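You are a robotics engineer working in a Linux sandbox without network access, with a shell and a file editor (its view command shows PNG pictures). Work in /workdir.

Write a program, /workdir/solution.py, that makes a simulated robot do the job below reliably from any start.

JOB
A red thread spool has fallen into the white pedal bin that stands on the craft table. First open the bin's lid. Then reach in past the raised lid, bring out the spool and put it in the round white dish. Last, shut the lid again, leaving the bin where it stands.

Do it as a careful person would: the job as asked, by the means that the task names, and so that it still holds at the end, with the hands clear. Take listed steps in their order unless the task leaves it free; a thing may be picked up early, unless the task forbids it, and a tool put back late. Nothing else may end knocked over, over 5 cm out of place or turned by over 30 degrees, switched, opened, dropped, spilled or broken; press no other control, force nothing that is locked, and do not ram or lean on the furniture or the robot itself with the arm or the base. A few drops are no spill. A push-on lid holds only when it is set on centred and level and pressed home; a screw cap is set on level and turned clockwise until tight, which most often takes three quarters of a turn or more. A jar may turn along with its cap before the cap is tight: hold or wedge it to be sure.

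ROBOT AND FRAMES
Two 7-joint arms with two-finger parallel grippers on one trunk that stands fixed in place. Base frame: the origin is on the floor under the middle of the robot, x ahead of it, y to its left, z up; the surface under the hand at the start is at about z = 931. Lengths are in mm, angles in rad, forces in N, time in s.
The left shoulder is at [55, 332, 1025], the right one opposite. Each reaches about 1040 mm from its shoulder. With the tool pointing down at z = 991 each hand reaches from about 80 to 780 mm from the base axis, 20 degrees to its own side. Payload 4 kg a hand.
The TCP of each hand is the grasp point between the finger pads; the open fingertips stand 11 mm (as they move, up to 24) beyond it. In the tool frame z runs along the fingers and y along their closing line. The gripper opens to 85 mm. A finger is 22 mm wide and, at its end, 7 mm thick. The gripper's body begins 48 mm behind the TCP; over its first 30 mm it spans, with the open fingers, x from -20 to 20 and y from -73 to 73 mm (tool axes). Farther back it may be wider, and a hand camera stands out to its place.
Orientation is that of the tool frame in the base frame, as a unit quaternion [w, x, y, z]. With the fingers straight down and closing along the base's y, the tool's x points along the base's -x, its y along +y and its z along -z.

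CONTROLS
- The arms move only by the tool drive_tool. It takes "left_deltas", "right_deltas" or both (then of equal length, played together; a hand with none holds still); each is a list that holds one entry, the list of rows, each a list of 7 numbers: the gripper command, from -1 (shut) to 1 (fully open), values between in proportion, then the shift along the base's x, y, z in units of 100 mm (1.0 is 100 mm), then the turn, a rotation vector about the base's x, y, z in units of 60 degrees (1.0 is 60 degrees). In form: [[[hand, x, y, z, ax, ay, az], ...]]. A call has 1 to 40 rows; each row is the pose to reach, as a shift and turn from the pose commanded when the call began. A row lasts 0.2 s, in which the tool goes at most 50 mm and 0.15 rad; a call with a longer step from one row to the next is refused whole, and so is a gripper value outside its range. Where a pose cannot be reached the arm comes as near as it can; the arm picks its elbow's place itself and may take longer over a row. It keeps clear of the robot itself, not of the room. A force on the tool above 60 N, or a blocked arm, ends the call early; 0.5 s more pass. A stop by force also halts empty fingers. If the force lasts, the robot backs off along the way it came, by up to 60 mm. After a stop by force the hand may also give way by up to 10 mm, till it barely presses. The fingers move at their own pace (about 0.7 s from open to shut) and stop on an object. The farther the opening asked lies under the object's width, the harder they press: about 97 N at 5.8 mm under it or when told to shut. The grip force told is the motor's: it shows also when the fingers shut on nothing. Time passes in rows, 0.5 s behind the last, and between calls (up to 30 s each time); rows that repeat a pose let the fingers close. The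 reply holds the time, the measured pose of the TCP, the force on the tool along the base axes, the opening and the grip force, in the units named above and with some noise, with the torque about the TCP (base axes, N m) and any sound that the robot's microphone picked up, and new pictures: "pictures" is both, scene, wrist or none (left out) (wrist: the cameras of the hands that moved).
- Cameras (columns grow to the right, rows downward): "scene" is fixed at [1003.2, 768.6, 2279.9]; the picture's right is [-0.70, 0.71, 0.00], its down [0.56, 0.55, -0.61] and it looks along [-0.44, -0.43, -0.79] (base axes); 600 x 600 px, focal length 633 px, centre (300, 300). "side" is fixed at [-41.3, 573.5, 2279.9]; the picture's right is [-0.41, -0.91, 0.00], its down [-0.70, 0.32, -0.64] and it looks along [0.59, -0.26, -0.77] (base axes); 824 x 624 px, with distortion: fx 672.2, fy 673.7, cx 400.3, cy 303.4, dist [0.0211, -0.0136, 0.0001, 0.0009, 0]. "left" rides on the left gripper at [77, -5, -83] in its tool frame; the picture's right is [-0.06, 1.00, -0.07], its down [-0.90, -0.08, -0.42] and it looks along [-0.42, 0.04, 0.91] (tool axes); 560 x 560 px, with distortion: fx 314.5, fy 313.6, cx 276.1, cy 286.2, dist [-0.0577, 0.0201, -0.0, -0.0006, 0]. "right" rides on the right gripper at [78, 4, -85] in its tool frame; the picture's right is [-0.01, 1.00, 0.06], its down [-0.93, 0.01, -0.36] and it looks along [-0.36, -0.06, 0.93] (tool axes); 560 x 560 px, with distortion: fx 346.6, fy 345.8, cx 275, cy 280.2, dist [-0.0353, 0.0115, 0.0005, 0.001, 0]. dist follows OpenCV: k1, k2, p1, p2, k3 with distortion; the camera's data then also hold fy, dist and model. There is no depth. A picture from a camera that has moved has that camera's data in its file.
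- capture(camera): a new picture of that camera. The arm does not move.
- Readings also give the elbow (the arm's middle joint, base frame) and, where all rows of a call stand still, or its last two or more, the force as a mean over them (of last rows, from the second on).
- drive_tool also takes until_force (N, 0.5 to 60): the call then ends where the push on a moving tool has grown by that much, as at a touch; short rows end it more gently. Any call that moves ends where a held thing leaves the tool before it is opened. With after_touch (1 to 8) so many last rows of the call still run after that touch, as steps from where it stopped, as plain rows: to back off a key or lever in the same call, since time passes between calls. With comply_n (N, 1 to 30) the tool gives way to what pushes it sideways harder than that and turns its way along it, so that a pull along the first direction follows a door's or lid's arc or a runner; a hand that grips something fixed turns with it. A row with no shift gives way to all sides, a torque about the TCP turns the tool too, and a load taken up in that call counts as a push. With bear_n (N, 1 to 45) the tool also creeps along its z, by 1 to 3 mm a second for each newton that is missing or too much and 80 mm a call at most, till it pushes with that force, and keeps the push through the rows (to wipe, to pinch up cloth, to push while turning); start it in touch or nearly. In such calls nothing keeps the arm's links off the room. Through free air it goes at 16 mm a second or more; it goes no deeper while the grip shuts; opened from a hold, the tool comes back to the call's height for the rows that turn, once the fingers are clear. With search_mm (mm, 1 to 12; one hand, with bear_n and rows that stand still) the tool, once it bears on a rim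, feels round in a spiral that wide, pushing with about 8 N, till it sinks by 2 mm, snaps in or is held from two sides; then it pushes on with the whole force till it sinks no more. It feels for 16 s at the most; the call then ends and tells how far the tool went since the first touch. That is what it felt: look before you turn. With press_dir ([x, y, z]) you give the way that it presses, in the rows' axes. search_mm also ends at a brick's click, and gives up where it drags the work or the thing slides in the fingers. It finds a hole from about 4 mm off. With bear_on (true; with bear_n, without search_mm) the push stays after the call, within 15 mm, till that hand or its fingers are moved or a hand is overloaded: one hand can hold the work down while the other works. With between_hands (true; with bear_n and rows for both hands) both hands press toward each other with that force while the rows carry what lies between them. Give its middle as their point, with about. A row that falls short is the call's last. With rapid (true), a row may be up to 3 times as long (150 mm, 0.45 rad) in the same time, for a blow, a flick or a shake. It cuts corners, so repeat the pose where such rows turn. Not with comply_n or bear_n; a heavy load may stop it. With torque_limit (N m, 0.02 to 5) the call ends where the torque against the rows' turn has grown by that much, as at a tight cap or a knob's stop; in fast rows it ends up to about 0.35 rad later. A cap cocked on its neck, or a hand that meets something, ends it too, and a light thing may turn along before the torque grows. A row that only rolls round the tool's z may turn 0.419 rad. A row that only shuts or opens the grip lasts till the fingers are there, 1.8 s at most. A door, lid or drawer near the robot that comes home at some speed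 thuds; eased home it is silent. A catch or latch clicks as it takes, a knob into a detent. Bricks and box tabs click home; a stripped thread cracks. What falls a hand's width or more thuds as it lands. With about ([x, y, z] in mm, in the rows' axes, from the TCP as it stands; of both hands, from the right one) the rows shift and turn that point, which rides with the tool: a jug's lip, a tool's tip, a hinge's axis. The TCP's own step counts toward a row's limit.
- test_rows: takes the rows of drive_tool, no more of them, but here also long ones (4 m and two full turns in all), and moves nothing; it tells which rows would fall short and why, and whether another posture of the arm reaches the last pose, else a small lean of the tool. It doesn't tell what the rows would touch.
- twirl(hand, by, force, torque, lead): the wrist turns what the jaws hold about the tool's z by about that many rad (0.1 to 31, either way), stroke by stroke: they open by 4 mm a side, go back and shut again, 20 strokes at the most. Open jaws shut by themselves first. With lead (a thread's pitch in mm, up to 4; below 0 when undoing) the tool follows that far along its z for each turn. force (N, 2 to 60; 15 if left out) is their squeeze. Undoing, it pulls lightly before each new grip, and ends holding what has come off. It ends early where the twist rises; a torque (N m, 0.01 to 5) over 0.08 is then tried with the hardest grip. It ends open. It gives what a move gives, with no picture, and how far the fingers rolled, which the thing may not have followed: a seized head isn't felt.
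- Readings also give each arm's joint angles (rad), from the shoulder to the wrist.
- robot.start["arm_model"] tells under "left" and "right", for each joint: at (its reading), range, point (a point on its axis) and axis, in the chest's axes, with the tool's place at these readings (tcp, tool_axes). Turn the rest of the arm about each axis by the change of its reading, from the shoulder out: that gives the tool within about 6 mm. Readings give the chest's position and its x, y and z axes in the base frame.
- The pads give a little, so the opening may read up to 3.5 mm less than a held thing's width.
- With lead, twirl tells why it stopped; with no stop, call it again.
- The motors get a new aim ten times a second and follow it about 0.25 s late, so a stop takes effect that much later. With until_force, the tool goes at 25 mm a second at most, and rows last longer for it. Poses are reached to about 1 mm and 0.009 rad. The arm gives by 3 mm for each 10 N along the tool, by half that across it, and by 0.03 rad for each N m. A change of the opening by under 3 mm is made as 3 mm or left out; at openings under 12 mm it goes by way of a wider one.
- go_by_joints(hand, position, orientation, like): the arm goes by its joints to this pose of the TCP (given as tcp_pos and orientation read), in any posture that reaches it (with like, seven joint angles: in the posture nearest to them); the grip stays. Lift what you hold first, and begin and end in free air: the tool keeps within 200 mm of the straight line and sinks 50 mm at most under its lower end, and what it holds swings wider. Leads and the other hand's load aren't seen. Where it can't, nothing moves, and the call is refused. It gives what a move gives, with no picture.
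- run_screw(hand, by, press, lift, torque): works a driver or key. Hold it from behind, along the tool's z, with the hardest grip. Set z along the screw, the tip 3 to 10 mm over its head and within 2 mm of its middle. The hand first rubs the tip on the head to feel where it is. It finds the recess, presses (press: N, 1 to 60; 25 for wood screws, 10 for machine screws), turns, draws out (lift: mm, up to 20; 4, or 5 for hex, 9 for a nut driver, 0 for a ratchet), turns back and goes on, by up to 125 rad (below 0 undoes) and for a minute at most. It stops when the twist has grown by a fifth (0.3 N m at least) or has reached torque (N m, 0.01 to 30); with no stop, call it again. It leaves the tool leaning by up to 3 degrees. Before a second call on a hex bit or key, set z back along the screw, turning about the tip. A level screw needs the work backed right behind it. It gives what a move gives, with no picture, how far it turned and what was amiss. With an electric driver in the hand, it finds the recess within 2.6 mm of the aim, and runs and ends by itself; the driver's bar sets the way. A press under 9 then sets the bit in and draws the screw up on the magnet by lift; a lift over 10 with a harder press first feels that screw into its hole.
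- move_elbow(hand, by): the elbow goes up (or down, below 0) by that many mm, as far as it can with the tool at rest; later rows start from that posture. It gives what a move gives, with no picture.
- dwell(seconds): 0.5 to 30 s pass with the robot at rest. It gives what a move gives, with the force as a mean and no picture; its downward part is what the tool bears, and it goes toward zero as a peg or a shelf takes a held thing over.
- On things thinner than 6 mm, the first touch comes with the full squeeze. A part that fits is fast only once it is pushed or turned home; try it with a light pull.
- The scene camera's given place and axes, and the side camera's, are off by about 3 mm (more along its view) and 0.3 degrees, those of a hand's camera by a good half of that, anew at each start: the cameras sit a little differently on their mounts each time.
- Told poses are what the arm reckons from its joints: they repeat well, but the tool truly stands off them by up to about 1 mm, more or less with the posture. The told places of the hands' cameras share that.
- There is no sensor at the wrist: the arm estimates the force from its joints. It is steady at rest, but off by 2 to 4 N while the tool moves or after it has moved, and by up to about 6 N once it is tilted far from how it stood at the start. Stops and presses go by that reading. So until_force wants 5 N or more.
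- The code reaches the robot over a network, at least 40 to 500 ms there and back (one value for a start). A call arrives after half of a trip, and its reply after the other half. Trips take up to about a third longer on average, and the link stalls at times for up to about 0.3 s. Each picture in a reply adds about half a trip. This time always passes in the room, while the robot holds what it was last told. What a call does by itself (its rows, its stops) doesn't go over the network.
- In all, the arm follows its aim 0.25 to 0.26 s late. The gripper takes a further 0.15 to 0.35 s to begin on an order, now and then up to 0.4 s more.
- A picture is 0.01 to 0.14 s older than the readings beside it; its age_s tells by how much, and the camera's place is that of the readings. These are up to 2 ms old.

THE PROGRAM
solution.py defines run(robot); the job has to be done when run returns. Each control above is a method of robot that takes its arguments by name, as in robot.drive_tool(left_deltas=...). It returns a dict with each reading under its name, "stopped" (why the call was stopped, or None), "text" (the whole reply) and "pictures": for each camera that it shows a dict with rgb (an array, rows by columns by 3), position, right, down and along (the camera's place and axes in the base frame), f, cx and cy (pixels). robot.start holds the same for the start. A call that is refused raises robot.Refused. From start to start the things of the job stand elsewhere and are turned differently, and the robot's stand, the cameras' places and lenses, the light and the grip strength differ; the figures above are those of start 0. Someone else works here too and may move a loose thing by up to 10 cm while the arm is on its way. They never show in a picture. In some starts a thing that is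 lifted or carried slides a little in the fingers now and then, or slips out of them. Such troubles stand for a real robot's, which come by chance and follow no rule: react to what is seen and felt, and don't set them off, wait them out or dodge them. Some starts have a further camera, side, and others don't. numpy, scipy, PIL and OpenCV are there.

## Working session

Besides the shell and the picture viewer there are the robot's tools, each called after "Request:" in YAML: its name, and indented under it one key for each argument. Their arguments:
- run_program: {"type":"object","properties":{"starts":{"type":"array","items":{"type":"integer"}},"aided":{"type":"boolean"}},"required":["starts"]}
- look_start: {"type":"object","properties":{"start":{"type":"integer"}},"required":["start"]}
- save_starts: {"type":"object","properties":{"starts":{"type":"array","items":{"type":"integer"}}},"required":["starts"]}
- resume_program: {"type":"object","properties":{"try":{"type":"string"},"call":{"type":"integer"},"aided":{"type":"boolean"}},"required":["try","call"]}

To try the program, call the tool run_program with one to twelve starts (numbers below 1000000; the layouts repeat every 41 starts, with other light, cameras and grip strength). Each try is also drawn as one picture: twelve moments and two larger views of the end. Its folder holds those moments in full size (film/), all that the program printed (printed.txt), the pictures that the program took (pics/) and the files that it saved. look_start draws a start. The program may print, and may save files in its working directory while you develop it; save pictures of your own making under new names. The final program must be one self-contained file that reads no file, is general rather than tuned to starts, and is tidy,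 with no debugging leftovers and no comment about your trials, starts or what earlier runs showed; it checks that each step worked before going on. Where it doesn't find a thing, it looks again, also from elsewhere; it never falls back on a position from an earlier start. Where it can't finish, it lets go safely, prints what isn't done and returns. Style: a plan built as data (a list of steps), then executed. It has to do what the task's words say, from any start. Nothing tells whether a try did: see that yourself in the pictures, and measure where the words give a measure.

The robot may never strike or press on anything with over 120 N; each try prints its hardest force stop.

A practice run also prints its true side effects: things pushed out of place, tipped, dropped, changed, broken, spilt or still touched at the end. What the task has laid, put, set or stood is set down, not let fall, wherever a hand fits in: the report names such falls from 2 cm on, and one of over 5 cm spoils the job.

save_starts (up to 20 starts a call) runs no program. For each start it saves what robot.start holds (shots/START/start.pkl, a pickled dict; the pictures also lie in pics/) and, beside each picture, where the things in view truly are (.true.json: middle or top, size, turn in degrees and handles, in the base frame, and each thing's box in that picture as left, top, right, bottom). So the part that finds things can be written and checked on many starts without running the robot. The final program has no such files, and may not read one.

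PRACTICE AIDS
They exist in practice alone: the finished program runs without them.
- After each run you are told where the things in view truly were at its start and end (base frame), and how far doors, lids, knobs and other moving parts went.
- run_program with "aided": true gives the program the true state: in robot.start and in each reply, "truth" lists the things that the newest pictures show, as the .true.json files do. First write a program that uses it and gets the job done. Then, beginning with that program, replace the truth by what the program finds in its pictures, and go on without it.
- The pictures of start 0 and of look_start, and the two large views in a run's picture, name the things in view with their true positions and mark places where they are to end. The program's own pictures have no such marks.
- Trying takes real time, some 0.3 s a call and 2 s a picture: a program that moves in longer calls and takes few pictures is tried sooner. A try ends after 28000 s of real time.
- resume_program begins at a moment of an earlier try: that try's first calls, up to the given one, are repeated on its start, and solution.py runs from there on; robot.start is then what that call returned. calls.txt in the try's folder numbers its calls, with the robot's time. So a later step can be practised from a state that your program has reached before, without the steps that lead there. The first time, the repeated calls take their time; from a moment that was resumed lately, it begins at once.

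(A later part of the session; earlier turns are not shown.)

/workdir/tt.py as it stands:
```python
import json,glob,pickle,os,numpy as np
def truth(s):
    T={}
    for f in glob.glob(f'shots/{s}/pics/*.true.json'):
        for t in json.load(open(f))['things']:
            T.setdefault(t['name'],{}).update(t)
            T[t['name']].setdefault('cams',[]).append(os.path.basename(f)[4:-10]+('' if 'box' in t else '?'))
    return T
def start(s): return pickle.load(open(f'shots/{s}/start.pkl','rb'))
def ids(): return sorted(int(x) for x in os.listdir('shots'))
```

```bash
cd /workdir; python3 - <<'E'
from tt import *
import cv2
print(truth(29))
for cam in ('scene','side'):
  for k in range(0,30,12):
    ims=[]
    for s in range(k,k+12):
        if s<30 and cam in start(s)['pictures']:
            im=start(s)['pictures'][cam]['rgb'][:,:,::-1].copy(); im=cv2.resize(im,(500,500),interpolation=cv2.INTER_AREA)
        else: im=np.zeros((500,500,3),np.uint8)
        cv2.putText(im,str(s),(5,25),0,0.8,(0,255,255),2);ims.append(im)
    cv2.imwrite(f'pics/m_{cam}{k}.png',np.vstack([np.hstack(ims[i:i+4]) for i in (0,4,8)]))
E
```

```text
{'pedal bin lid': {'name': 'pedal bin lid', 'centre': [557.0, 414.0, 1114.0], 'handles': [[511.0, 288.0, 1103.0]], 'moves': 'turns', 'axis': [-0.94, 0.34, 0.0], 'pivot': [600.0, 531.0, 1102.0], 'now': -0.0, 'shut_open': [0.0, 94.0], 'box': [282, 297, 419, 414], 'cams': ['side', 'scene', 'right?', 'left?']}, 'white sorting dish': {'name': 'white sorting dish', 'centre': [851.0, 257.0, 800.0], 'size': [99.0, 97.0, 31.0], 'yaw': 49.0, 'tilt': 0, 'foot_top_z': [785.0, 815.0], 'box': [190, 495, 240, 546], 'cams': ['side', 'scene', 'right?', 'left?']}}
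```

View /workdir/pics/m_scene0.png

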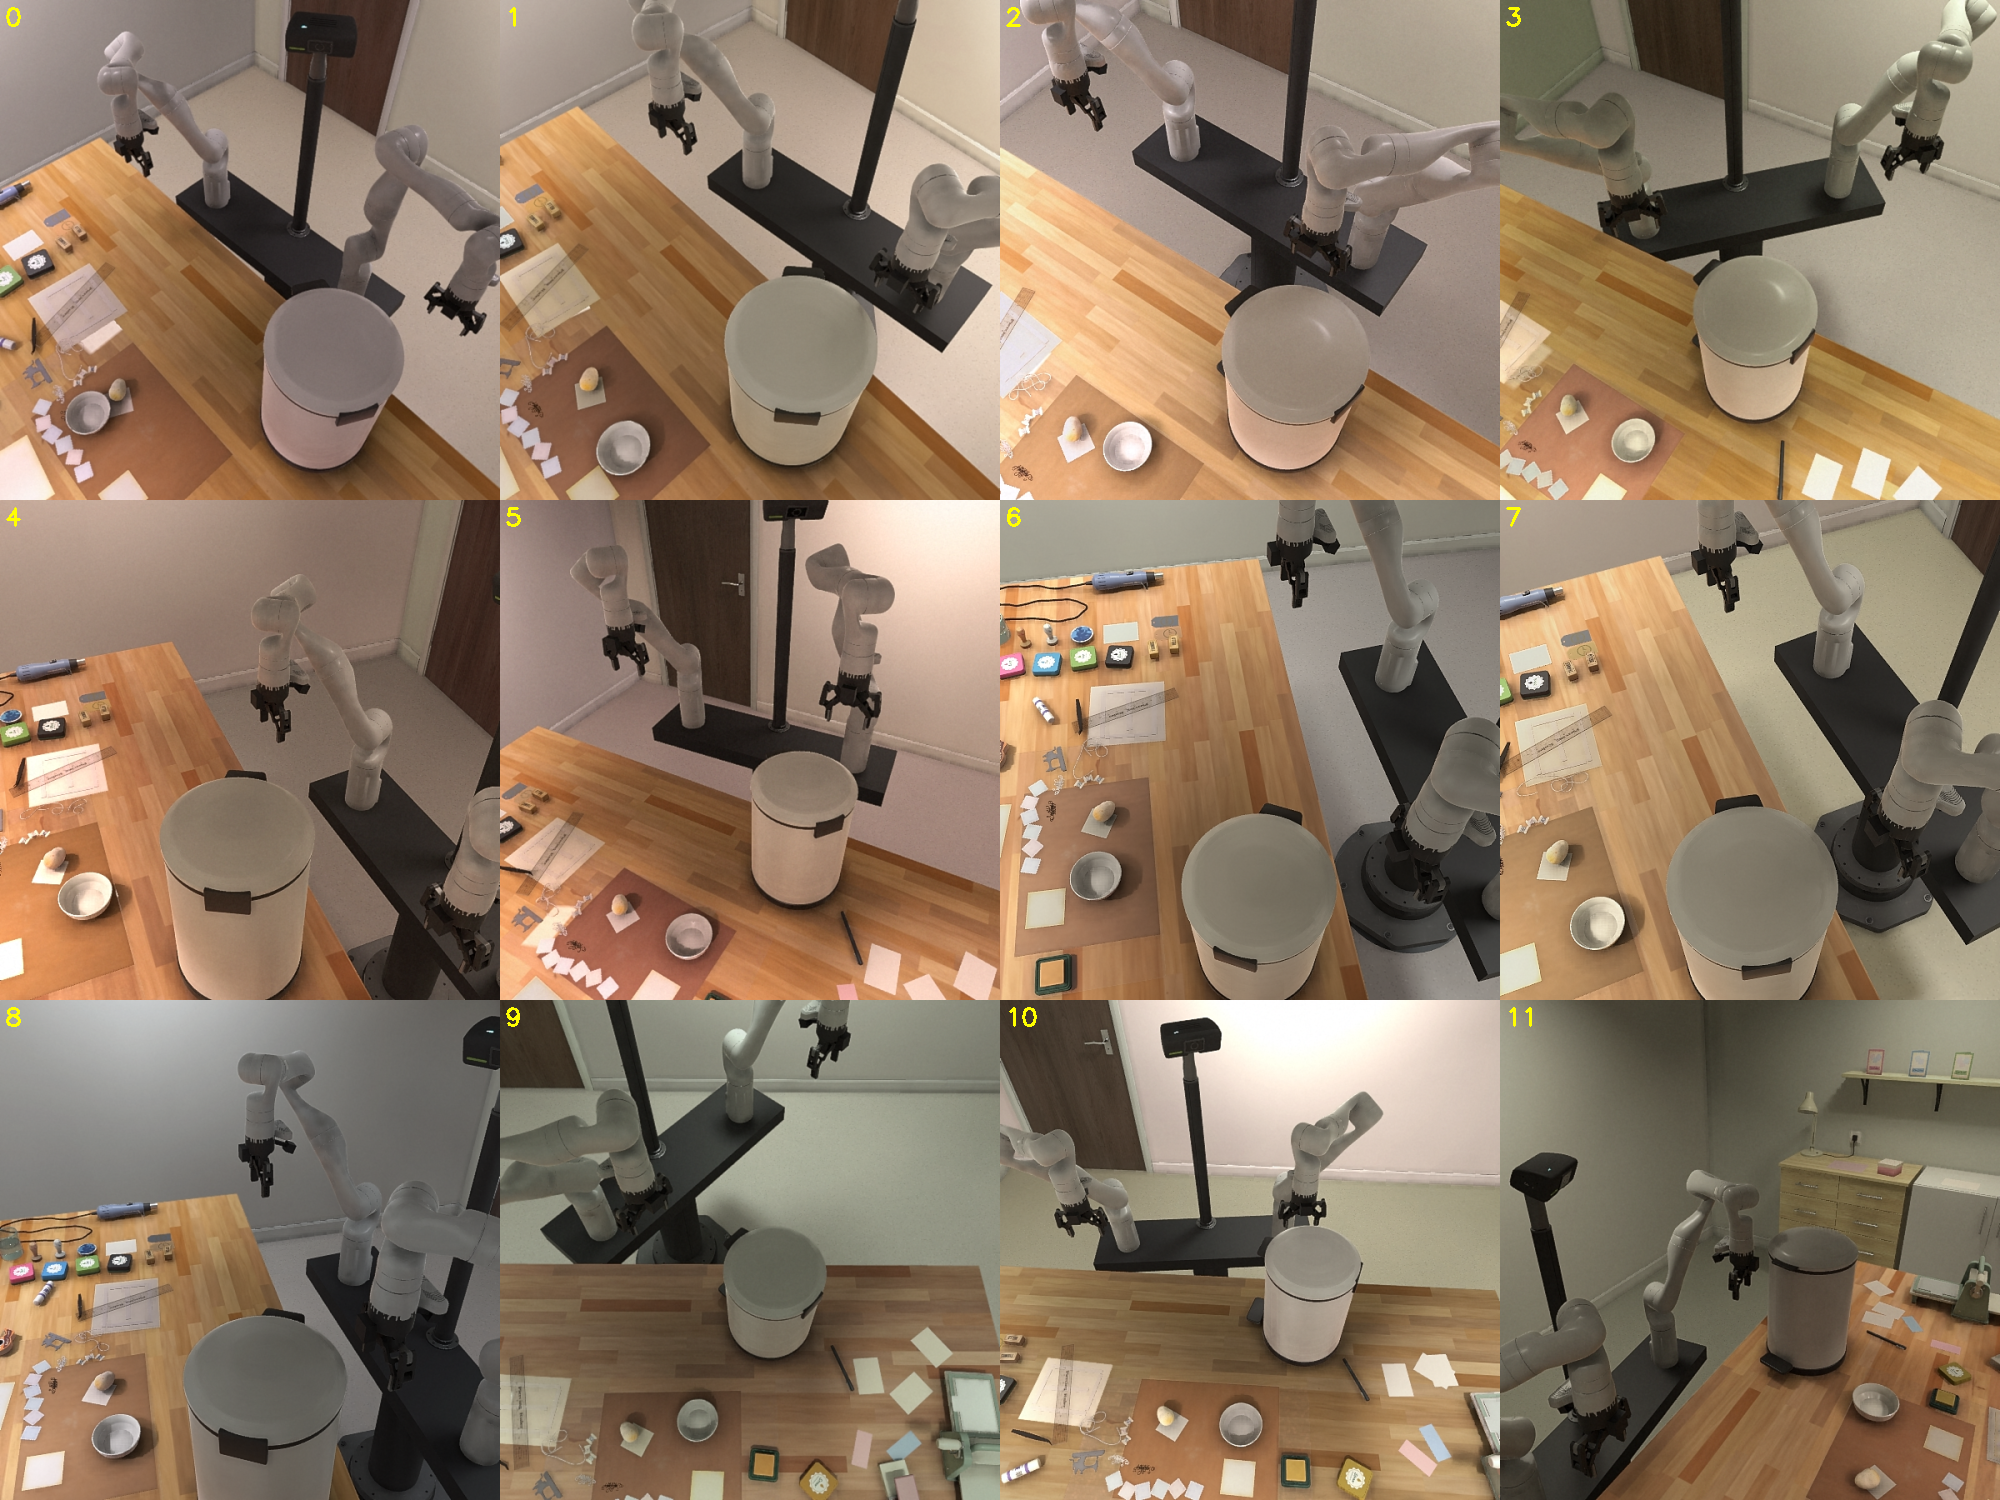

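View /workdir/pics/m_scene12.png

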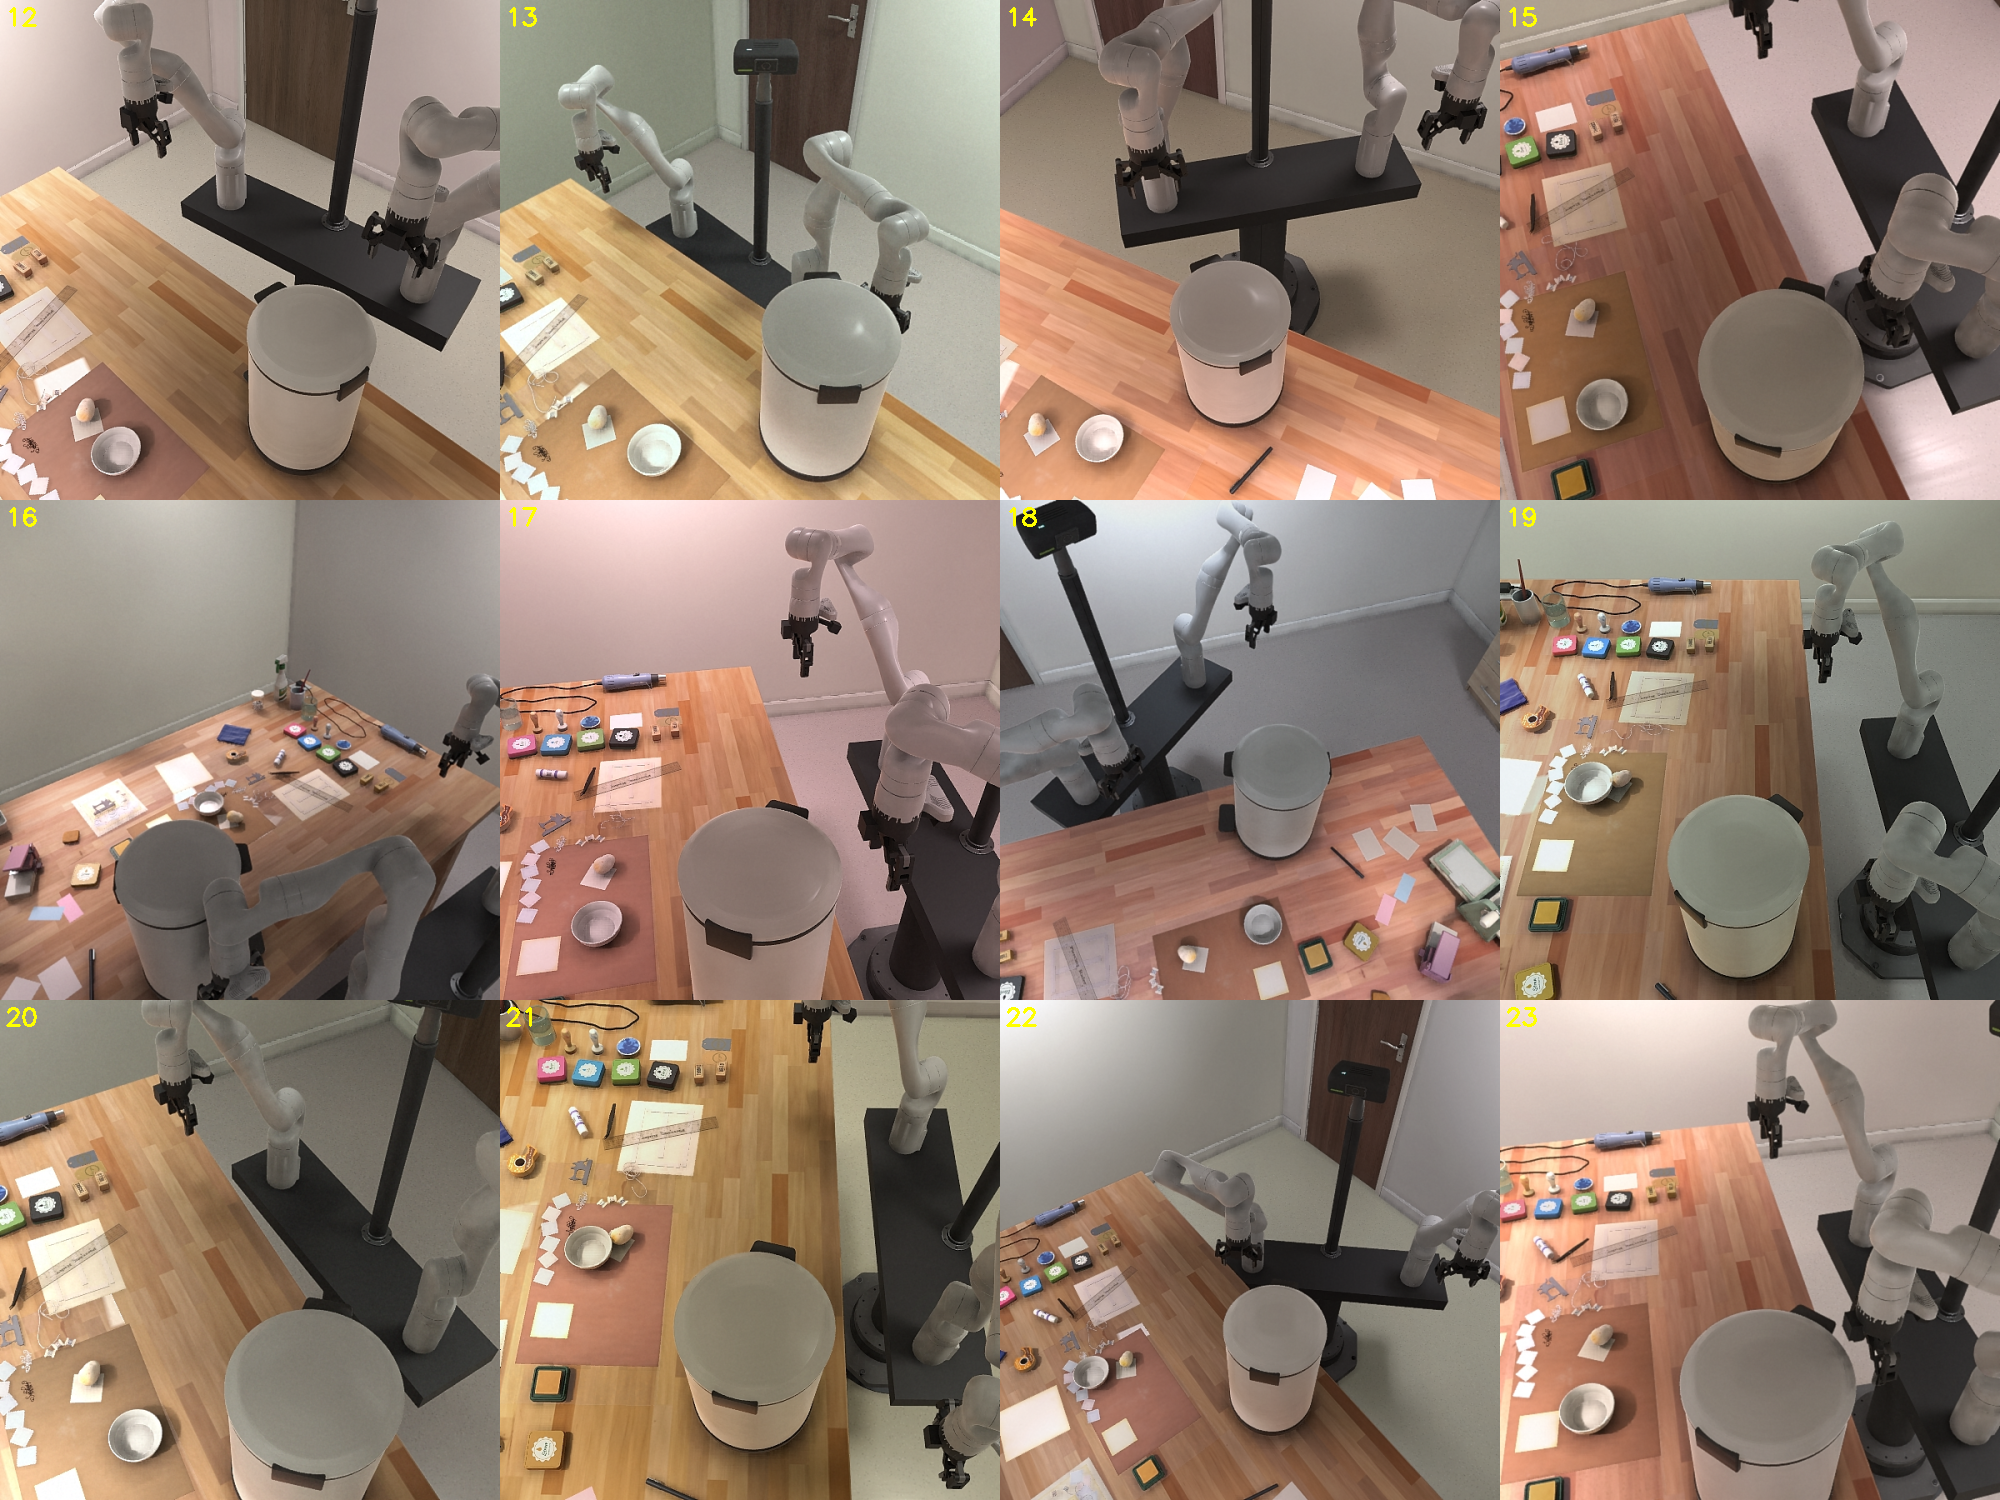

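View /workdir/pics/m_side0.png

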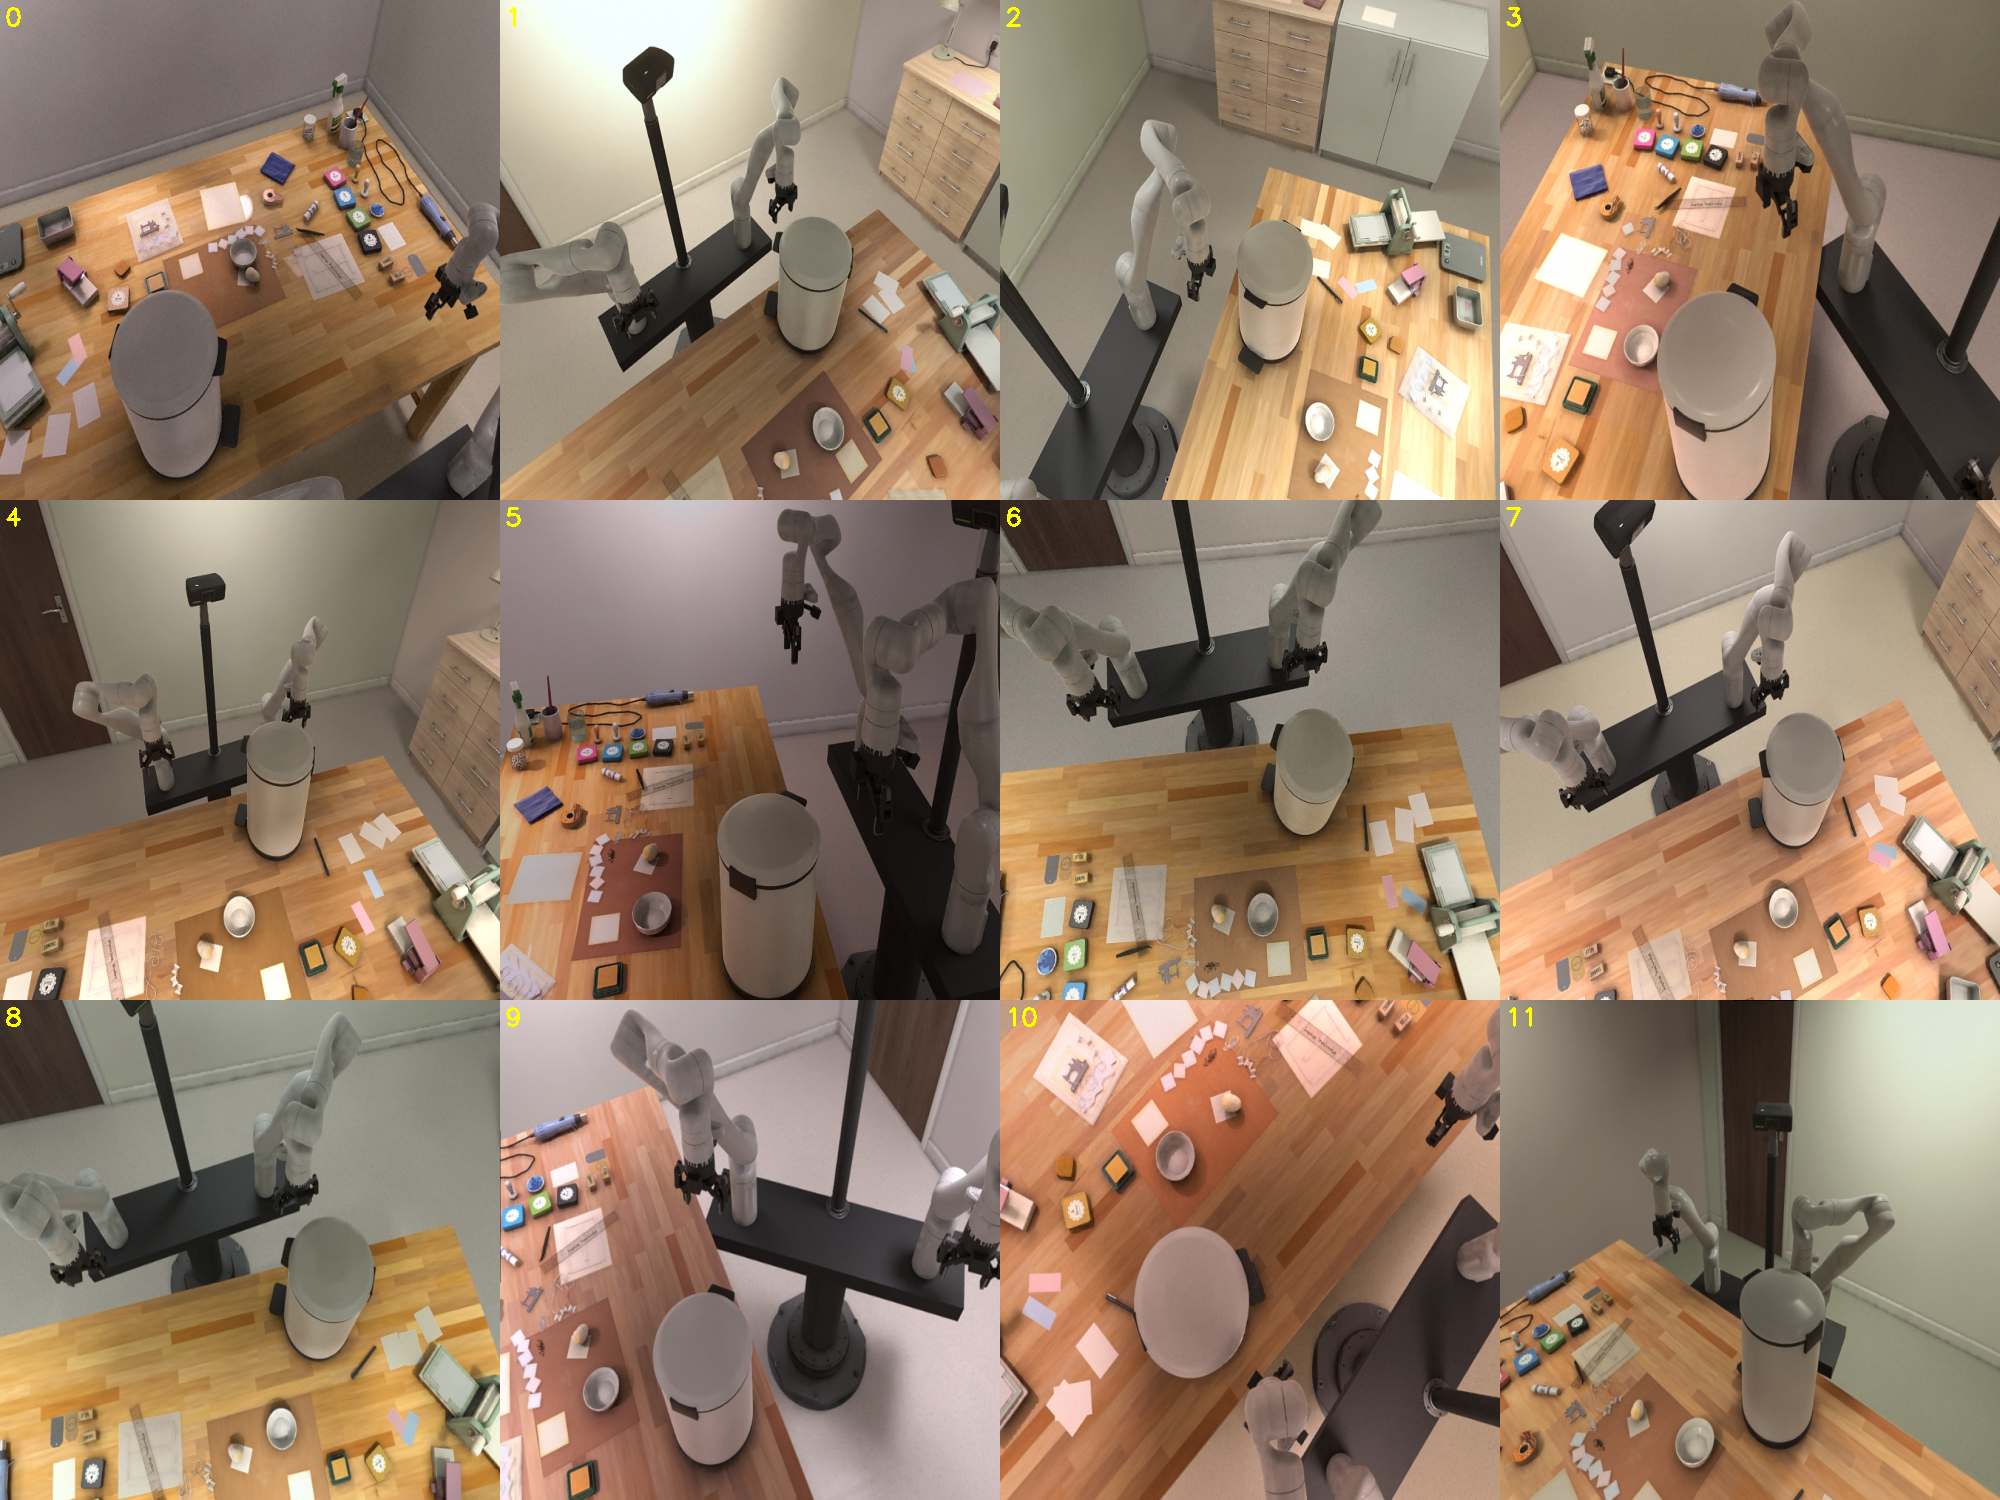

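```bash
cd /workdir; cat > xlib.py <<'E'
import numpy as np, cv2, pickle
from scipy.spatial.transform import Rotation as Rot
UP=np.array([0,0,1.])
def unit(v): v=np.asarray(v,float); return v/np.linalg.norm(v)
def q2m(q): return Rot.from_quat([q[1],q[2],q[3],q[0]]).as_matrix()
def m2q(m): q=Rot.from_matrix(m).as_quat(); return [float(q[3]),float(q[0]),float(q[1]),float(q[2])]
def frame(z,xh):
    z=unit(z); x=unit(np.asarray(xh,float)-z*np.dot(xh,z)); return np.column_stack([x,np.cross(z,x),z])
class B:
    def __init__(s,robot):
        s.r=robot; s.last=robot.start; s.g={h:(1. if robot.start[h+'_width']>80 else robot.start[h+'_width']/42.5-1) for h in('left','right')}; s.T={}; s.note(robot.start)
    def note(s,o):
        if 'left_tcp_pos' in o or 'right_tcp_pos' in o: s.last={**s.last,**o}
        t=o.get('truth') or []
        if isinstance(t,dict): t=t.get('things',t)
        for x in t: s.T[x['name']]=x
        return o
    def pose(s,h): return np.array(s.last[h+'_tcp_pos']),q2m(s.last[h+'_orientation'])
    def go(s,h,pts,g=None,step=40,turn=.13,hold=0,**kw):
        p0,R0=s.pose(h); rows=[]; p,R=p0,R0
        if g is not None: s.g[h]=g
        for p1,R1 in pts:
            p1=p if p1 is None else np.array(p1,float); R1=R if R1 is None else R1
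            rv=Rot.from_matrix(R1@R.T).as_rotvec()
            n=int(max(1,np.ceil(np.linalg.norm(p1-p)/step),np.ceil(np.linalg.norm(rv)/turn)))
            for i in range(1,n+1): rows.append((p+(p1-p)*i/n,Rot.from_rotvec(rv*i/n).as_matrix()@R))
            p,R=p1,R1
        rows+= [rows[-1]]*hold
        while rows:
            ch,rows=rows[:40],rows[40:]
            d=[[s.g[h],*((a-p0)/100),*(Rot.from_matrix(b@R0.T).as_rotvec()/np.radians(60))] for a,b in ch]
            k=dict(kw)
            if rows: k.pop('pictures',None)
            o=s.note(s.r.drive_tool(**{h+'_deltas':[[[float(x) for x in r] for r in d]]},**k))
            p0,R0=ch[-1]
            if o['stopped']: break
        pm,Rm=s.pose(h)
        print(h,'t',o['time'],'err',np.round(pm-p,1),'%.3f'%np.linalg.norm(Rot.from_matrix(Rm@R.T).as_rotvec()),'F',o[h+'_ft_force'],'w',o[h+'_width'],'q',o[h+'_joint angles'],o['stopped'])
        return o
    def cap(s,c):
        o=s.note(s.r.capture(camera=c)); return o
    def st(s):
        for n,t in s.T.items():
            if any(k in n for k in('bin','pedal','spool')): print('    ',t)
E
cat xlib.py > solution.py; cat >> solution.py <<'E'
def run(robot):
    b=B(robot); b.st()
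    c=np.array(b.T['pedal bin']['centre']); ph=np.array(b.T['pedal']['handles'][0]); th=np.array(b.T['pedal bin lid']['handles'][0])
    f=unit([*(ph-c)[:2],0])
    h='right'
    R=frame(-f,-UP)
    o=b.go(h,[(th+f*130+UP*20,R)],pictures='wrist'); print(o['text'])
    o=b.go(h,[(th+f*60+UP*90,R)],pictures='wrist')
    R=frame(-f*.5-UP*.866,f)
    b.go(h,[(th+f*130+UP*20,None),(ph+f*100+UP*120,R)],pictures='wrist')
    b.go(h,[(ph+f*12+UP*35,R)],g=-1,pictures='both')
    print(robot.test_rows(right_deltas=[[[1,5,0,0,0,0,0],[1,9,0,0,0,0,0]]]))
    for dz in (15,8,0,-8,-14,-20):
        o=b.go(h,[(ph+f*12+UP*dz,R)],step=3,until_force=35,pictures='scene'); b.st()
    print(o['text'])
    b.cap('side');b.st()
    b.go(h,[(ph+f*12+UP*50,R)],step=3,pictures='scene'); b.st()
    print(robot.dwell(seconds=3)['text'])
    print(b.cap('scene')['text']);b.st()
E
```

```text
(no output)
```

Request:
run_program:
  starts: [1]
  aided: true

```text
start 1: the program ran to its end; ended at 27 s after 15 calls; force stops 0; side effects: bin pedal is still touched; picture: runs/003_start1/film.png
truly, at the start (base frame, mm): pedal bin lid middle [624.0, 270.0, 1217.0], turned to -0.0 degrees (shut 0.0, open 94.0); white sorting dish middle [945.0, 64.0, 866.0], turned -95.0 degrees; pedal middle [493.0, 173.0, 886.0], turned to 0.0 degrees (shut 0.0, open 6.0); pedal bin middle [625.0, 271.0, 1023.0], turned -53.0 degrees
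truly, at the end (base frame, mm): pedal bin lid middle [624.0, 270.0, 1217.0], turned to -0.0 degrees (shut 0.0, open 94.0); white sorting dish middle [945.0, 64.0, 866.0], turned -95.0 degrees; pedal middle [493.0, 173.0, 886.0], turned to 0.0 degrees (shut 0.0, open 6.0); pedal bin middle [625.0, 271.0, 1023.0], turned -53.0 degrees
truly, parts that move: pedal bin lid turns from 0 (shut) to 94 (open) degrees: -0 at the start, -0 to 68.2 on the way, -0 at the end; pedal turns from 0 (shut) to 6 (open) degrees: 0 at the start, 0 to 6.5 on the way, 0 at the end
, 0.8, 0.0], 'pivot': [735.0, 353.0, 1203.0], 'now': 68.2, 'shut_open': [0.0, 94.0]}
     {'name': 'pedal', 'centre': [494.0, 173.0, 856.0], 'handles': [[491.0, 171.0, 861.0]], 'moves': 'turns', 'axis': [0.6, -0.8, 0.0], 'pivot': [709.0, 334.0, 883.0], 'now': 6.5, 'shut_open': [0.0, 6.0]}
     {'name': 'pedal bin', 'centre': [625.0, 271.0, 1023.0], 'size': [275.0, 275.0, 352.0], 'yaw': -53.0, 'tilt': 0, 'foot_top_z': [847.0, 1199.0]}
right t 23.5 err [ -3.4  -1.  -24.1] 0.027 F [-2.4, -2.6, 6.3] w 0.0 q [0.937, 0.62, 0.01, 1.552, 0.272, 0.508, 2.649] None
     {'name': 'pedal bin lid', 'centre': [624.0, 270.0, 1217.0], 'handles': [[505.0, 181.0, 1205.0]], 'moves': 'turns', 'axis': [-0.6, 0.8, 0.0], 'pivot': [735.0, 353.0, 1203.0], 'now': -0.0, 'shut_open': [0.0, 94.0]}
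     {'name': 'pedal', 'centre': [493.0, 173.0, 886.0], 'handles': [[491.0, 171.0, 892.0]], 'moves': 'turns', 'axis': [0.6, -0.8, 0.0], 'pivot': [709.0, 334.0, 883.0], 'now': 0.0, 'shut_open': [0.0, 6.0]}
     {'name': 'pedal bin', 'centre': [625.0, 271.0, 1023.0], 'size': [275.0, 275.0, 352.0], 'yaw': -53.0, 'tilt': 0, 'foot_top_z': [847.0, 1199.0]}
time: 27.1
left_tcp_pos: [373.6, 335.8, 1129.4]
left_orientation: [0.001, -0.003, 1.0, -0.001]
left_ft_force: [0.7, 0.3, -0.2]
left_mean force: [0.67, 0.14, -0.15]
left_torque: [0.02, 0.12, -0.03]
left_width: 85.2
left_grip_force: 0.1
left_joint angles: [1.901, -0.581, 1.159, 1.62, 0.536, 1.749, 2.431]
left_elbow: [142.0, 540.9, 1379.9]
right_tcp_pos: [478.0, 162.8, 917.8]
right_orientation: [0.234, -0.307, 0.919, 0.076]
right_ft_force: [-2.4, -2.6, 6.4]
right_mean force: [-2.4, -2.61, 6.4]
right_torque: [-0.11, 0.07, 0.03]
right_width: 0.0
right_grip_force: 52.5
right_joint angles: [0.937, 0.62, 0.01, 1.552, 0.272, 0.508, 2.649]
right_elbow: [209.0, -135.9, 1366.9]
chest position: [-0.2, -0.1, 1024.6]
chest axes: [[1.0, 0.0, 0.0001], [0.0, 1.0, 0.0001], [-0.0001, -0.0001, 1.0]]
taken
     {'name': 'pedal bin lid', 'centre': [624.0, 270.0, 1217.0], 'handles': [[505.0, 181.0, 1205.0]], 'moves': 'turns', 'axis': [-0.6, 0.8, 0.0], 'pivot': [735.0, 353.0, 1203.0], 'now': -0.0, 'shut_open': [0.0, 94.0]}
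     {'name': 'pedal', 'centre': [493.0, 173.0, 886.0], 'handles': [[491.0, 171.0, 892.0]], 'moves': 'turns', 'axis': [0.6, -0.8, 0.0], 'pivot': [709.0, 334.0, 883.0], 'now': 0.0, 'shut_open': [0.0, 6.0]}
     {'name': 'pedal bin', 'centre': [625.0, 271.0, 1023.0], 'size': [275.0, 275.0, 352.0], 'yaw': -53.0, 'tilt': 0, 'foot_top_z': [847.0, 1199.0]}
```

```bash
cd /workdir; R=runs/003_start1; ls $R $R/pics $R/film; grep -v "'pedal bin'," $R/printed.txt | sed "s/'moves.*'now'/now/" | cut -c1-330; cat $R/calls.txt | cut -c1-200
```

```text
runs/003_start1:
calls.txt
film
film.png
pics
printed.txt
solution.py

runs/003_start1/film:
00_0s.png
01_9s.png
02_10s.png
03_12s.png
04_14s.png
05_15s.png
06_16s.png
07_17s.png
08_19s.png
09_24s.png
10_27s.png
11_27s.png

runs/003_start1/pics:
000_left.json
000_left.png
000_right.json
000_right.png
000_scene.json
000_scene.png
000_side.json
000_side.png
001_right.json
001_right.png
002_right.json
002_right.png
003_right.json
003_right.png
005_right.json
005_right.png
005_scene.json
005_scene.png
007_scene.json
007_scene.png
008_scene.json
008_scene.png
009_scene.json
009_scene.png
010_scene.json
010_scene.png
011_scene.json
011_scene.png
012_scene.json
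012_scene.png
013_side.json
013_side.png
014_scene.json
014_scene.png
016_scene.json
016_scene.png
     {'name': 'pedal bin lid', 'centre': [624.0, 270.0, 1217.0], 'handles': [[505.0, 181.0, 1205.0]], now: -0.0, 'shut_open': [0.0, 94.0]}
     {'name': 'pedal', 'centre': [493.0, 173.0, 886.0], 'handles': [[491.0, 171.0, 892.0]], now: 0.0, 'shut_open': [0.0, 6.0]}
right t 3.6 err [ 0.3  0.4 -0.6] 0.003 F [-3.1, 2.5, 2.6] w 85.2 q [1.758, 0.094, 0.597, 2.262, 2.436, 0.874, 0.44] None
time: 3.6
left_tcp_pos: [373.8, 335.9, 1129.7]
left_orientation: [0.001, -0.003, 1.0, -0.001]
left_ft_force: [0.3, -0.1, 0.2]
left_torque: [-0.04, 0.06, -0.01]
left_width: 85.2
left_grip_force: 0.2
left_joint angles: [1.901, -0.581, 1.159, 1.62, 0.536, 1.749, 2.431]
left_elbow: [142.0, 540.9, 1379.9]
right_tcp_pos: [401.1, 103.6, 1224.4]
right_orientation: [0.671, -0.224, 0.671, 0.224]
right_ft_force: [-3.1, 2.5, 2.6]
right_torque: [-0.28, 0.33, -0.31]
right_width: 85.2
right_grip_force: 0.0
right_joint angles: [1.758, 0.094, 0.597, 2.262, 2.436, 0.874, 0.44]
right_elbow: [57.8, -285.9, 1442.9]
right joints allow a turn about the tool's z of: [3.491, -2.618]
chest position: [0.1, 0.0, 1024.9]
chest axes: [[1.0, 0.0, 0.0], [0.0, 1.0, 0.0], [0.0, 0.0, 1.0]]
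right t 4.8 err [-0.3 -0.5  0.8] 0.001 F [-2.8, 2.5, 2.7] w 85.2 q [1.665, 0.117, 0.639, 1.96, 2.389, 0.588, 0.586] None
right t 8.6 err [-0.2  0.7 -0.1] 0.003 F [-0.1, 1.6, 0.3] w 85.2 q [1.035, 0.33, 0.056, 1.714, 0.269, 0.62, 2.615] None
right t 10.0 err [ 0.4 -0.2 -0.6] 0.003 F [0.4, 0.9, 1.0] w 0.0 q [0.951, 0.604, 0.033, 1.564, 0.274, 0.482, 2.641] None
right t 12.1 err [-0.1 -0.3 10.4] 0.011 F [-3.6, -4.0, 14.0] w 0.0 q [0.958, 0.613, 0.044, 1.587, 0.288, 0.442, 2.621] None
     {'name': 'pedal bin lid', 'centre': [624.0, 270.0, 1217.0], 'handles': [[505.0, 181.0, 1205.0]], now: -0.0, 'shut_open': [0.0, 94.0]}
     {'name': 'pedal', 'centre': [493.0, 173.0, 886.0], 'handles': [[491.0, 171.0, 892.0]], now: 0.0, 'shut_open': [0.0, 6.0]}
right t 13.9 err [ 0.5 -0.1  0.2] 0.008 F [-3.3, -1.9, 15.3] w 0.0 q [0.946, 0.642, 0.03, 1.588, 0.291, 0.426, 2.627] None
     {'name': 'pedal bin lid', 'centre': [653.0, 292.0, 1297.0], 'handles': [[552.0, 216.0, 1377.0]], now: 36.8, 'shut_open': [0.0, 94.0]}
     {'name': 'pedal', 'centre': [493.0, 173.0, 870.0], 'handles': [[491.0, 171.0, 875.0]], now: 3.5, 'shut_open': [0.0, 6.0]}
right t 15.2 err [ 0.9  0.4 -3.4] 0.004 F [1.5, -0.8, 9.1] w 0.0 q [0.976, 0.66, 0.072, 1.6, 0.267, 0.393, 2.628] None
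     {'name': 'pedal bin lid', 'centre': [694.0, 322.0, 1332.0], 'handles': [[629.0, 274.0, 1458.0]], now: 62.1, 'shut_open': [0.0, 94.0]}
     {'name': 'pedal', 'centre': [494.0, 173.0, 859.0], 'handles': [[491.0, 171.0, 863.0]], now: 5.9, 'shut_open': [0.0, 6.0]}
right t 16.2 err [0.8 0.5 1.6] 0.003 F [1.6, -1.4, 10.9] w 0.0 q [0.977, 0.665, 0.075, 1.606, 0.269, 0.38, 2.625] None
     {'name': 'pedal bin lid', 'centre': [705.0, 331.0, 1337.0], 'handles': [[651.0, 291.0, 1471.0]], now: 68.2, 'shut_open': [0.0, 94.0]}
     {'name': 'pedal', 'centre': [494.0, 173.0, 856.0], 'handles': [[491.0, 171.0, 861.0]], now: 6.5, 'shut_open': [0.0, 6.0]}
right t 17.4 err [0.6 0.2 7.5] 0.015 F [0.2, -3.3, 20.3] w 0.0 q [0.979, 0.66, 0.079, 1.625, 0.278, 0.351, 2.621] None
     {'name': 'pedal bin lid', 'centre': [705.0, 331.0, 1337.0], 'handles': [[651.0, 291.0, 1471.0]], now: 68.2, 'shut_open': [0.0, 94.0]}
     {'name': 'pedal', 'centre': [494.0, 173.0, 856.0], 'handles': [[491.0, 171.0, 861.0]], now: 6.5, 'shut_open': [0.0, 6.0]}
right t 19.0 err [ 0.6  0.3 13.3] 0.011 F [-2.5, -9.1, 37.2] w 0.0 q [0.974, 0.663, 0.073, 1.618, 0.279, 0.36, 2.62] None
     {'name': 'pedal bin lid', 'centre': [705.0, 331.0, 1337.0], 'handles': [[651.0, 291.0, 1471.0]], now: 68.2, 'shut_open': [0.0, 94.0]}
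     {'name': 'pedal', 'centre': [494.0, 173.0, 856.0], 'handles': [[491.0, 171.0, 861.0]], now: 6.5, 'shut_open': [0.0, 6.0]}
time: 19.0
left_tcp_pos: [373.0, 335.3, 1130.0]
left_orientation: [0.001, -0.003, 1.0, -0.001]
left_ft_force: [0.6, 0.1, -0.2]
left_torque: [0.04, 0.11, -0.03]
left_width: 85.2
left_grip_force: 0.1
left_joint angles: [1.901, -0.581, 1.159, 1.62, 0.536, 1.749, 2.431]
left_elbow: [142.0, 540.9, 1379.9]
right_tcp_pos: [482.0, 164.1, 885.3]
right_orientation: [0.25, -0.305, 0.915, 0.084]
right_ft_force: [-2.5, -9.1, 37.2]
right_torque: [-0.5, 0.42, 0.08]
right_width: 0.0
right_grip_force: 52.4
right_joint angles: [0.974, 0.663, 0.073, 1.618, 0.279, 0.36, 2.62]
right_elbow: [210.0, -118.1, 1355.9]
right joints allow a turn about the tool's z of: [6.283, -1.047]
chest position: [-0.7, -0.4, 1024.6]
chest axes: [[1.0, 0.0, 0.0007], [0.0, 1.0, 0.0005], [-0.0007, -0.0005, 1.0]]
     {'name': 'pedal bin lid', 'centre': [705.0, 331.0, 1337.0], 'handles': [[651.0, 291.0, 1471.0]], now: 68.2, 'shut_open': [0.0, 94.0]}
     {'name': 'pedal', 'centre': [494.0, 173.0, 856.0], 'handles': [[491.0, 171.0, 861.0]], now: 6.5, 'shut_open': [0.0, 6.0]}
right t 23.5 err [ -3.4  -1.  -24.1] 0.027 F [-2.4, -2.6, 6.3] w 0.0 q [0.937, 0.62, 0.01, 1.552, 0.272, 0.508, 2.649] None
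     {'name': 'pedal bin lid', 'centre': [624.0, 270.0, 1217.0], 'handles': [[505.0, 181.0, 1205.0]], now: -0.0, 'shut_open': [0.0, 94.0]}
     {'name': 'pedal', 'centre': [493.0, 173.0, 886.0], 'handles': [[491.0, 171.0, 892.0]], now: 0.0, 'shut_open': [0.0, 6.0]}
time: 27.1
left_tcp_pos: [373.6, 335.8, 1129.4]
left_orientation: [0.001, -0.003, 1.0, -0.001]
left_ft_force: [0.7, 0.3, -0.2]
left_mean force: [0.67, 0.14, -0.15]
left_torque: [0.02, 0.12, -0.03]
left_width: 85.2
left_grip_force: 0.1
left_joint angles: [1.901, -0.581, 1.159, 1.62, 0.536, 1.749, 2.431]
left_elbow: [142.0, 540.9, 1379.9]
right_tcp_pos: [478.0, 162.8, 917.8]
right_orientation: [0.234, -0.307, 0.919, 0.076]
right_ft_force: [-2.4, -2.6, 6.4]
right_mean force: [-2.4, -2.61, 6.4]
right_torque: [-0.11, 0.07, 0.03]
right_width: 0.0
right_grip_force: 52.5
right_joint angles: [0.937, 0.62, 0.01, 1.552, 0.272, 0.508, 2.649]
right_elbow: [209.0, -135.9, 1366.9]
chest position: [-0.2, -0.1, 1024.6]
chest axes: [[1.0, 0.0, 0.0001], [0.0, 1.0, 0.0001], [-0.0001, -0.0001, 1.0]]
taken
     {'name': 'pedal bin lid', 'centre': [624.0, 270.0, 1217.0], 'handles': [[505.0, 181.0, 1205.0]], now: -0.0, 'shut_open': [0.0, 94.0]}
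     {'name': 'pedal', 'centre': [493.0, 173.0, 886.0], 'handles': [[491.0, 171.0, 892.0]], now: 0.0, 'shut_open': [0.0, 6.0]}
1 3.6 s drive_tool
2 4.8 s drive_tool
3 8.6 s drive_tool
4 10.0 s drive_tool
5 10.2 s test_rows
6 12.1 s drive_tool
7 13.9 s drive_tool
8 15.2 s drive_tool
9 16.2 s drive_tool
10 17.4 s drive_tool
11 19.0 s drive_tool
12 19.1 s capture
13 23.5 s drive_tool
14 27.1 s dwell
15 27.2 s capture
```

View /workdir/runs/003_start1/film.png

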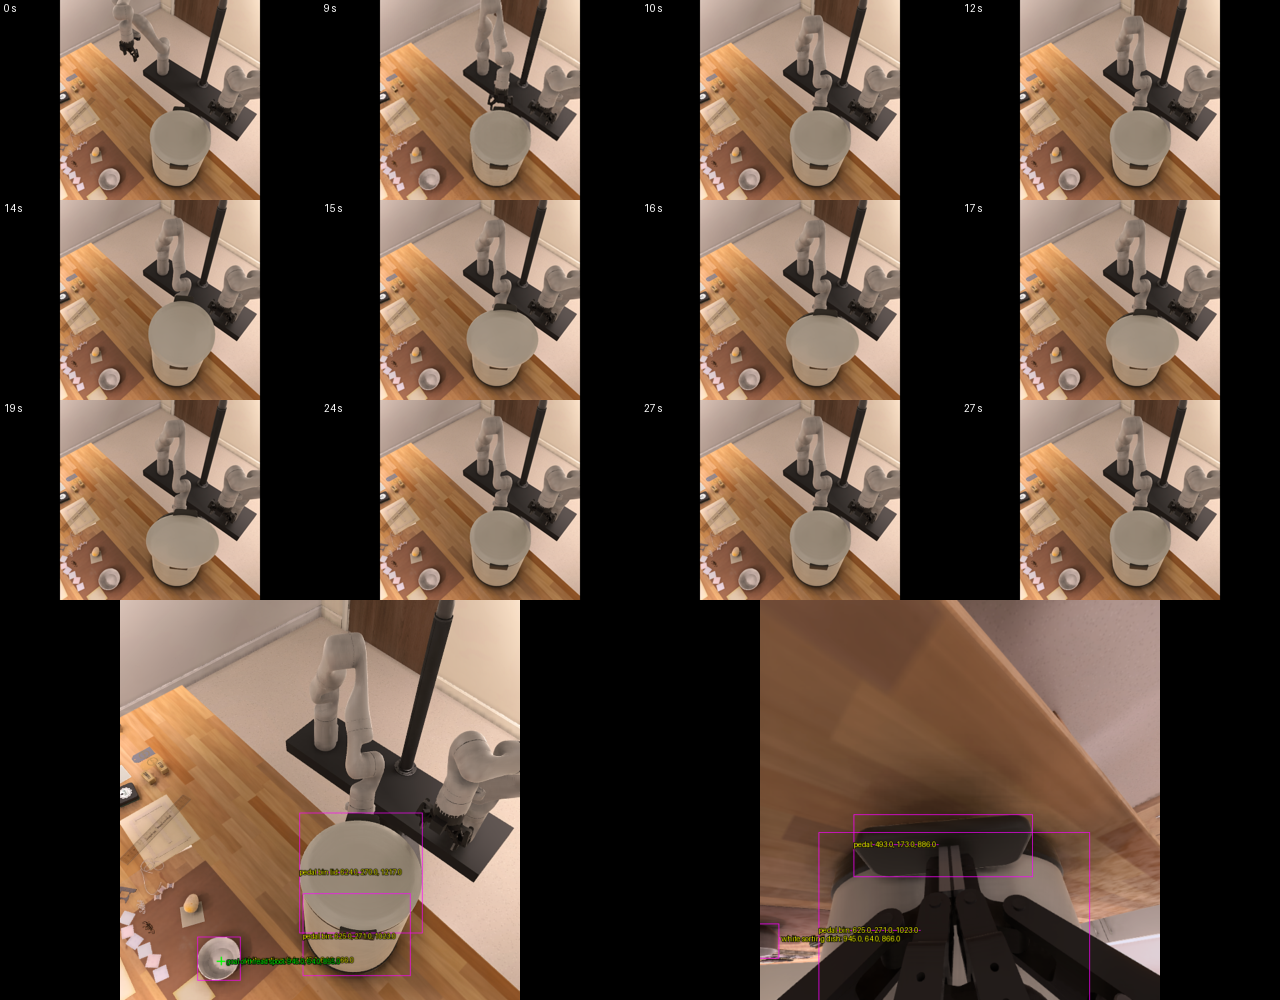

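```bash
cd /workdir; cat > mont.py <<'E'
import sys,cv2,numpy as np
out,n,sz,*fs=sys.argv[1:]; n=int(n);sz=int(sz)
ims=[]
for f in fs:
    im=cv2.imread(f); k=sz/max(im.shape[:2]); im=cv2.resize(im,None,fx=k,fy=k,interpolation=cv2.INTER_AREA if k<1 else cv2.INTER_CUBIC)
    c=np.zeros((sz,sz,3),np.uint8); c[:im.shape[0],:im.shape[1]]=im[:sz,:sz]
    p=f.split('/'); cv2.putText(c,(p[1] if len(p)>2 else '')+' '+p[-1][:-4],(3,14),0,0.45,(0,255,255),1); ims.append(c)
while len(ims)%n: ims.append(ims[0]*0)
cv2.imwrite(out,np.vstack([np.hstack(ims[i:i+n]) for i in range(0,len(ims),n)]))
E
P=runs/003_start1/pics; python3 mont.py pics/a.png 3 560 $P/001_right.png $P/002_right.png $P/013_side.png
```

```text
(no output)
```

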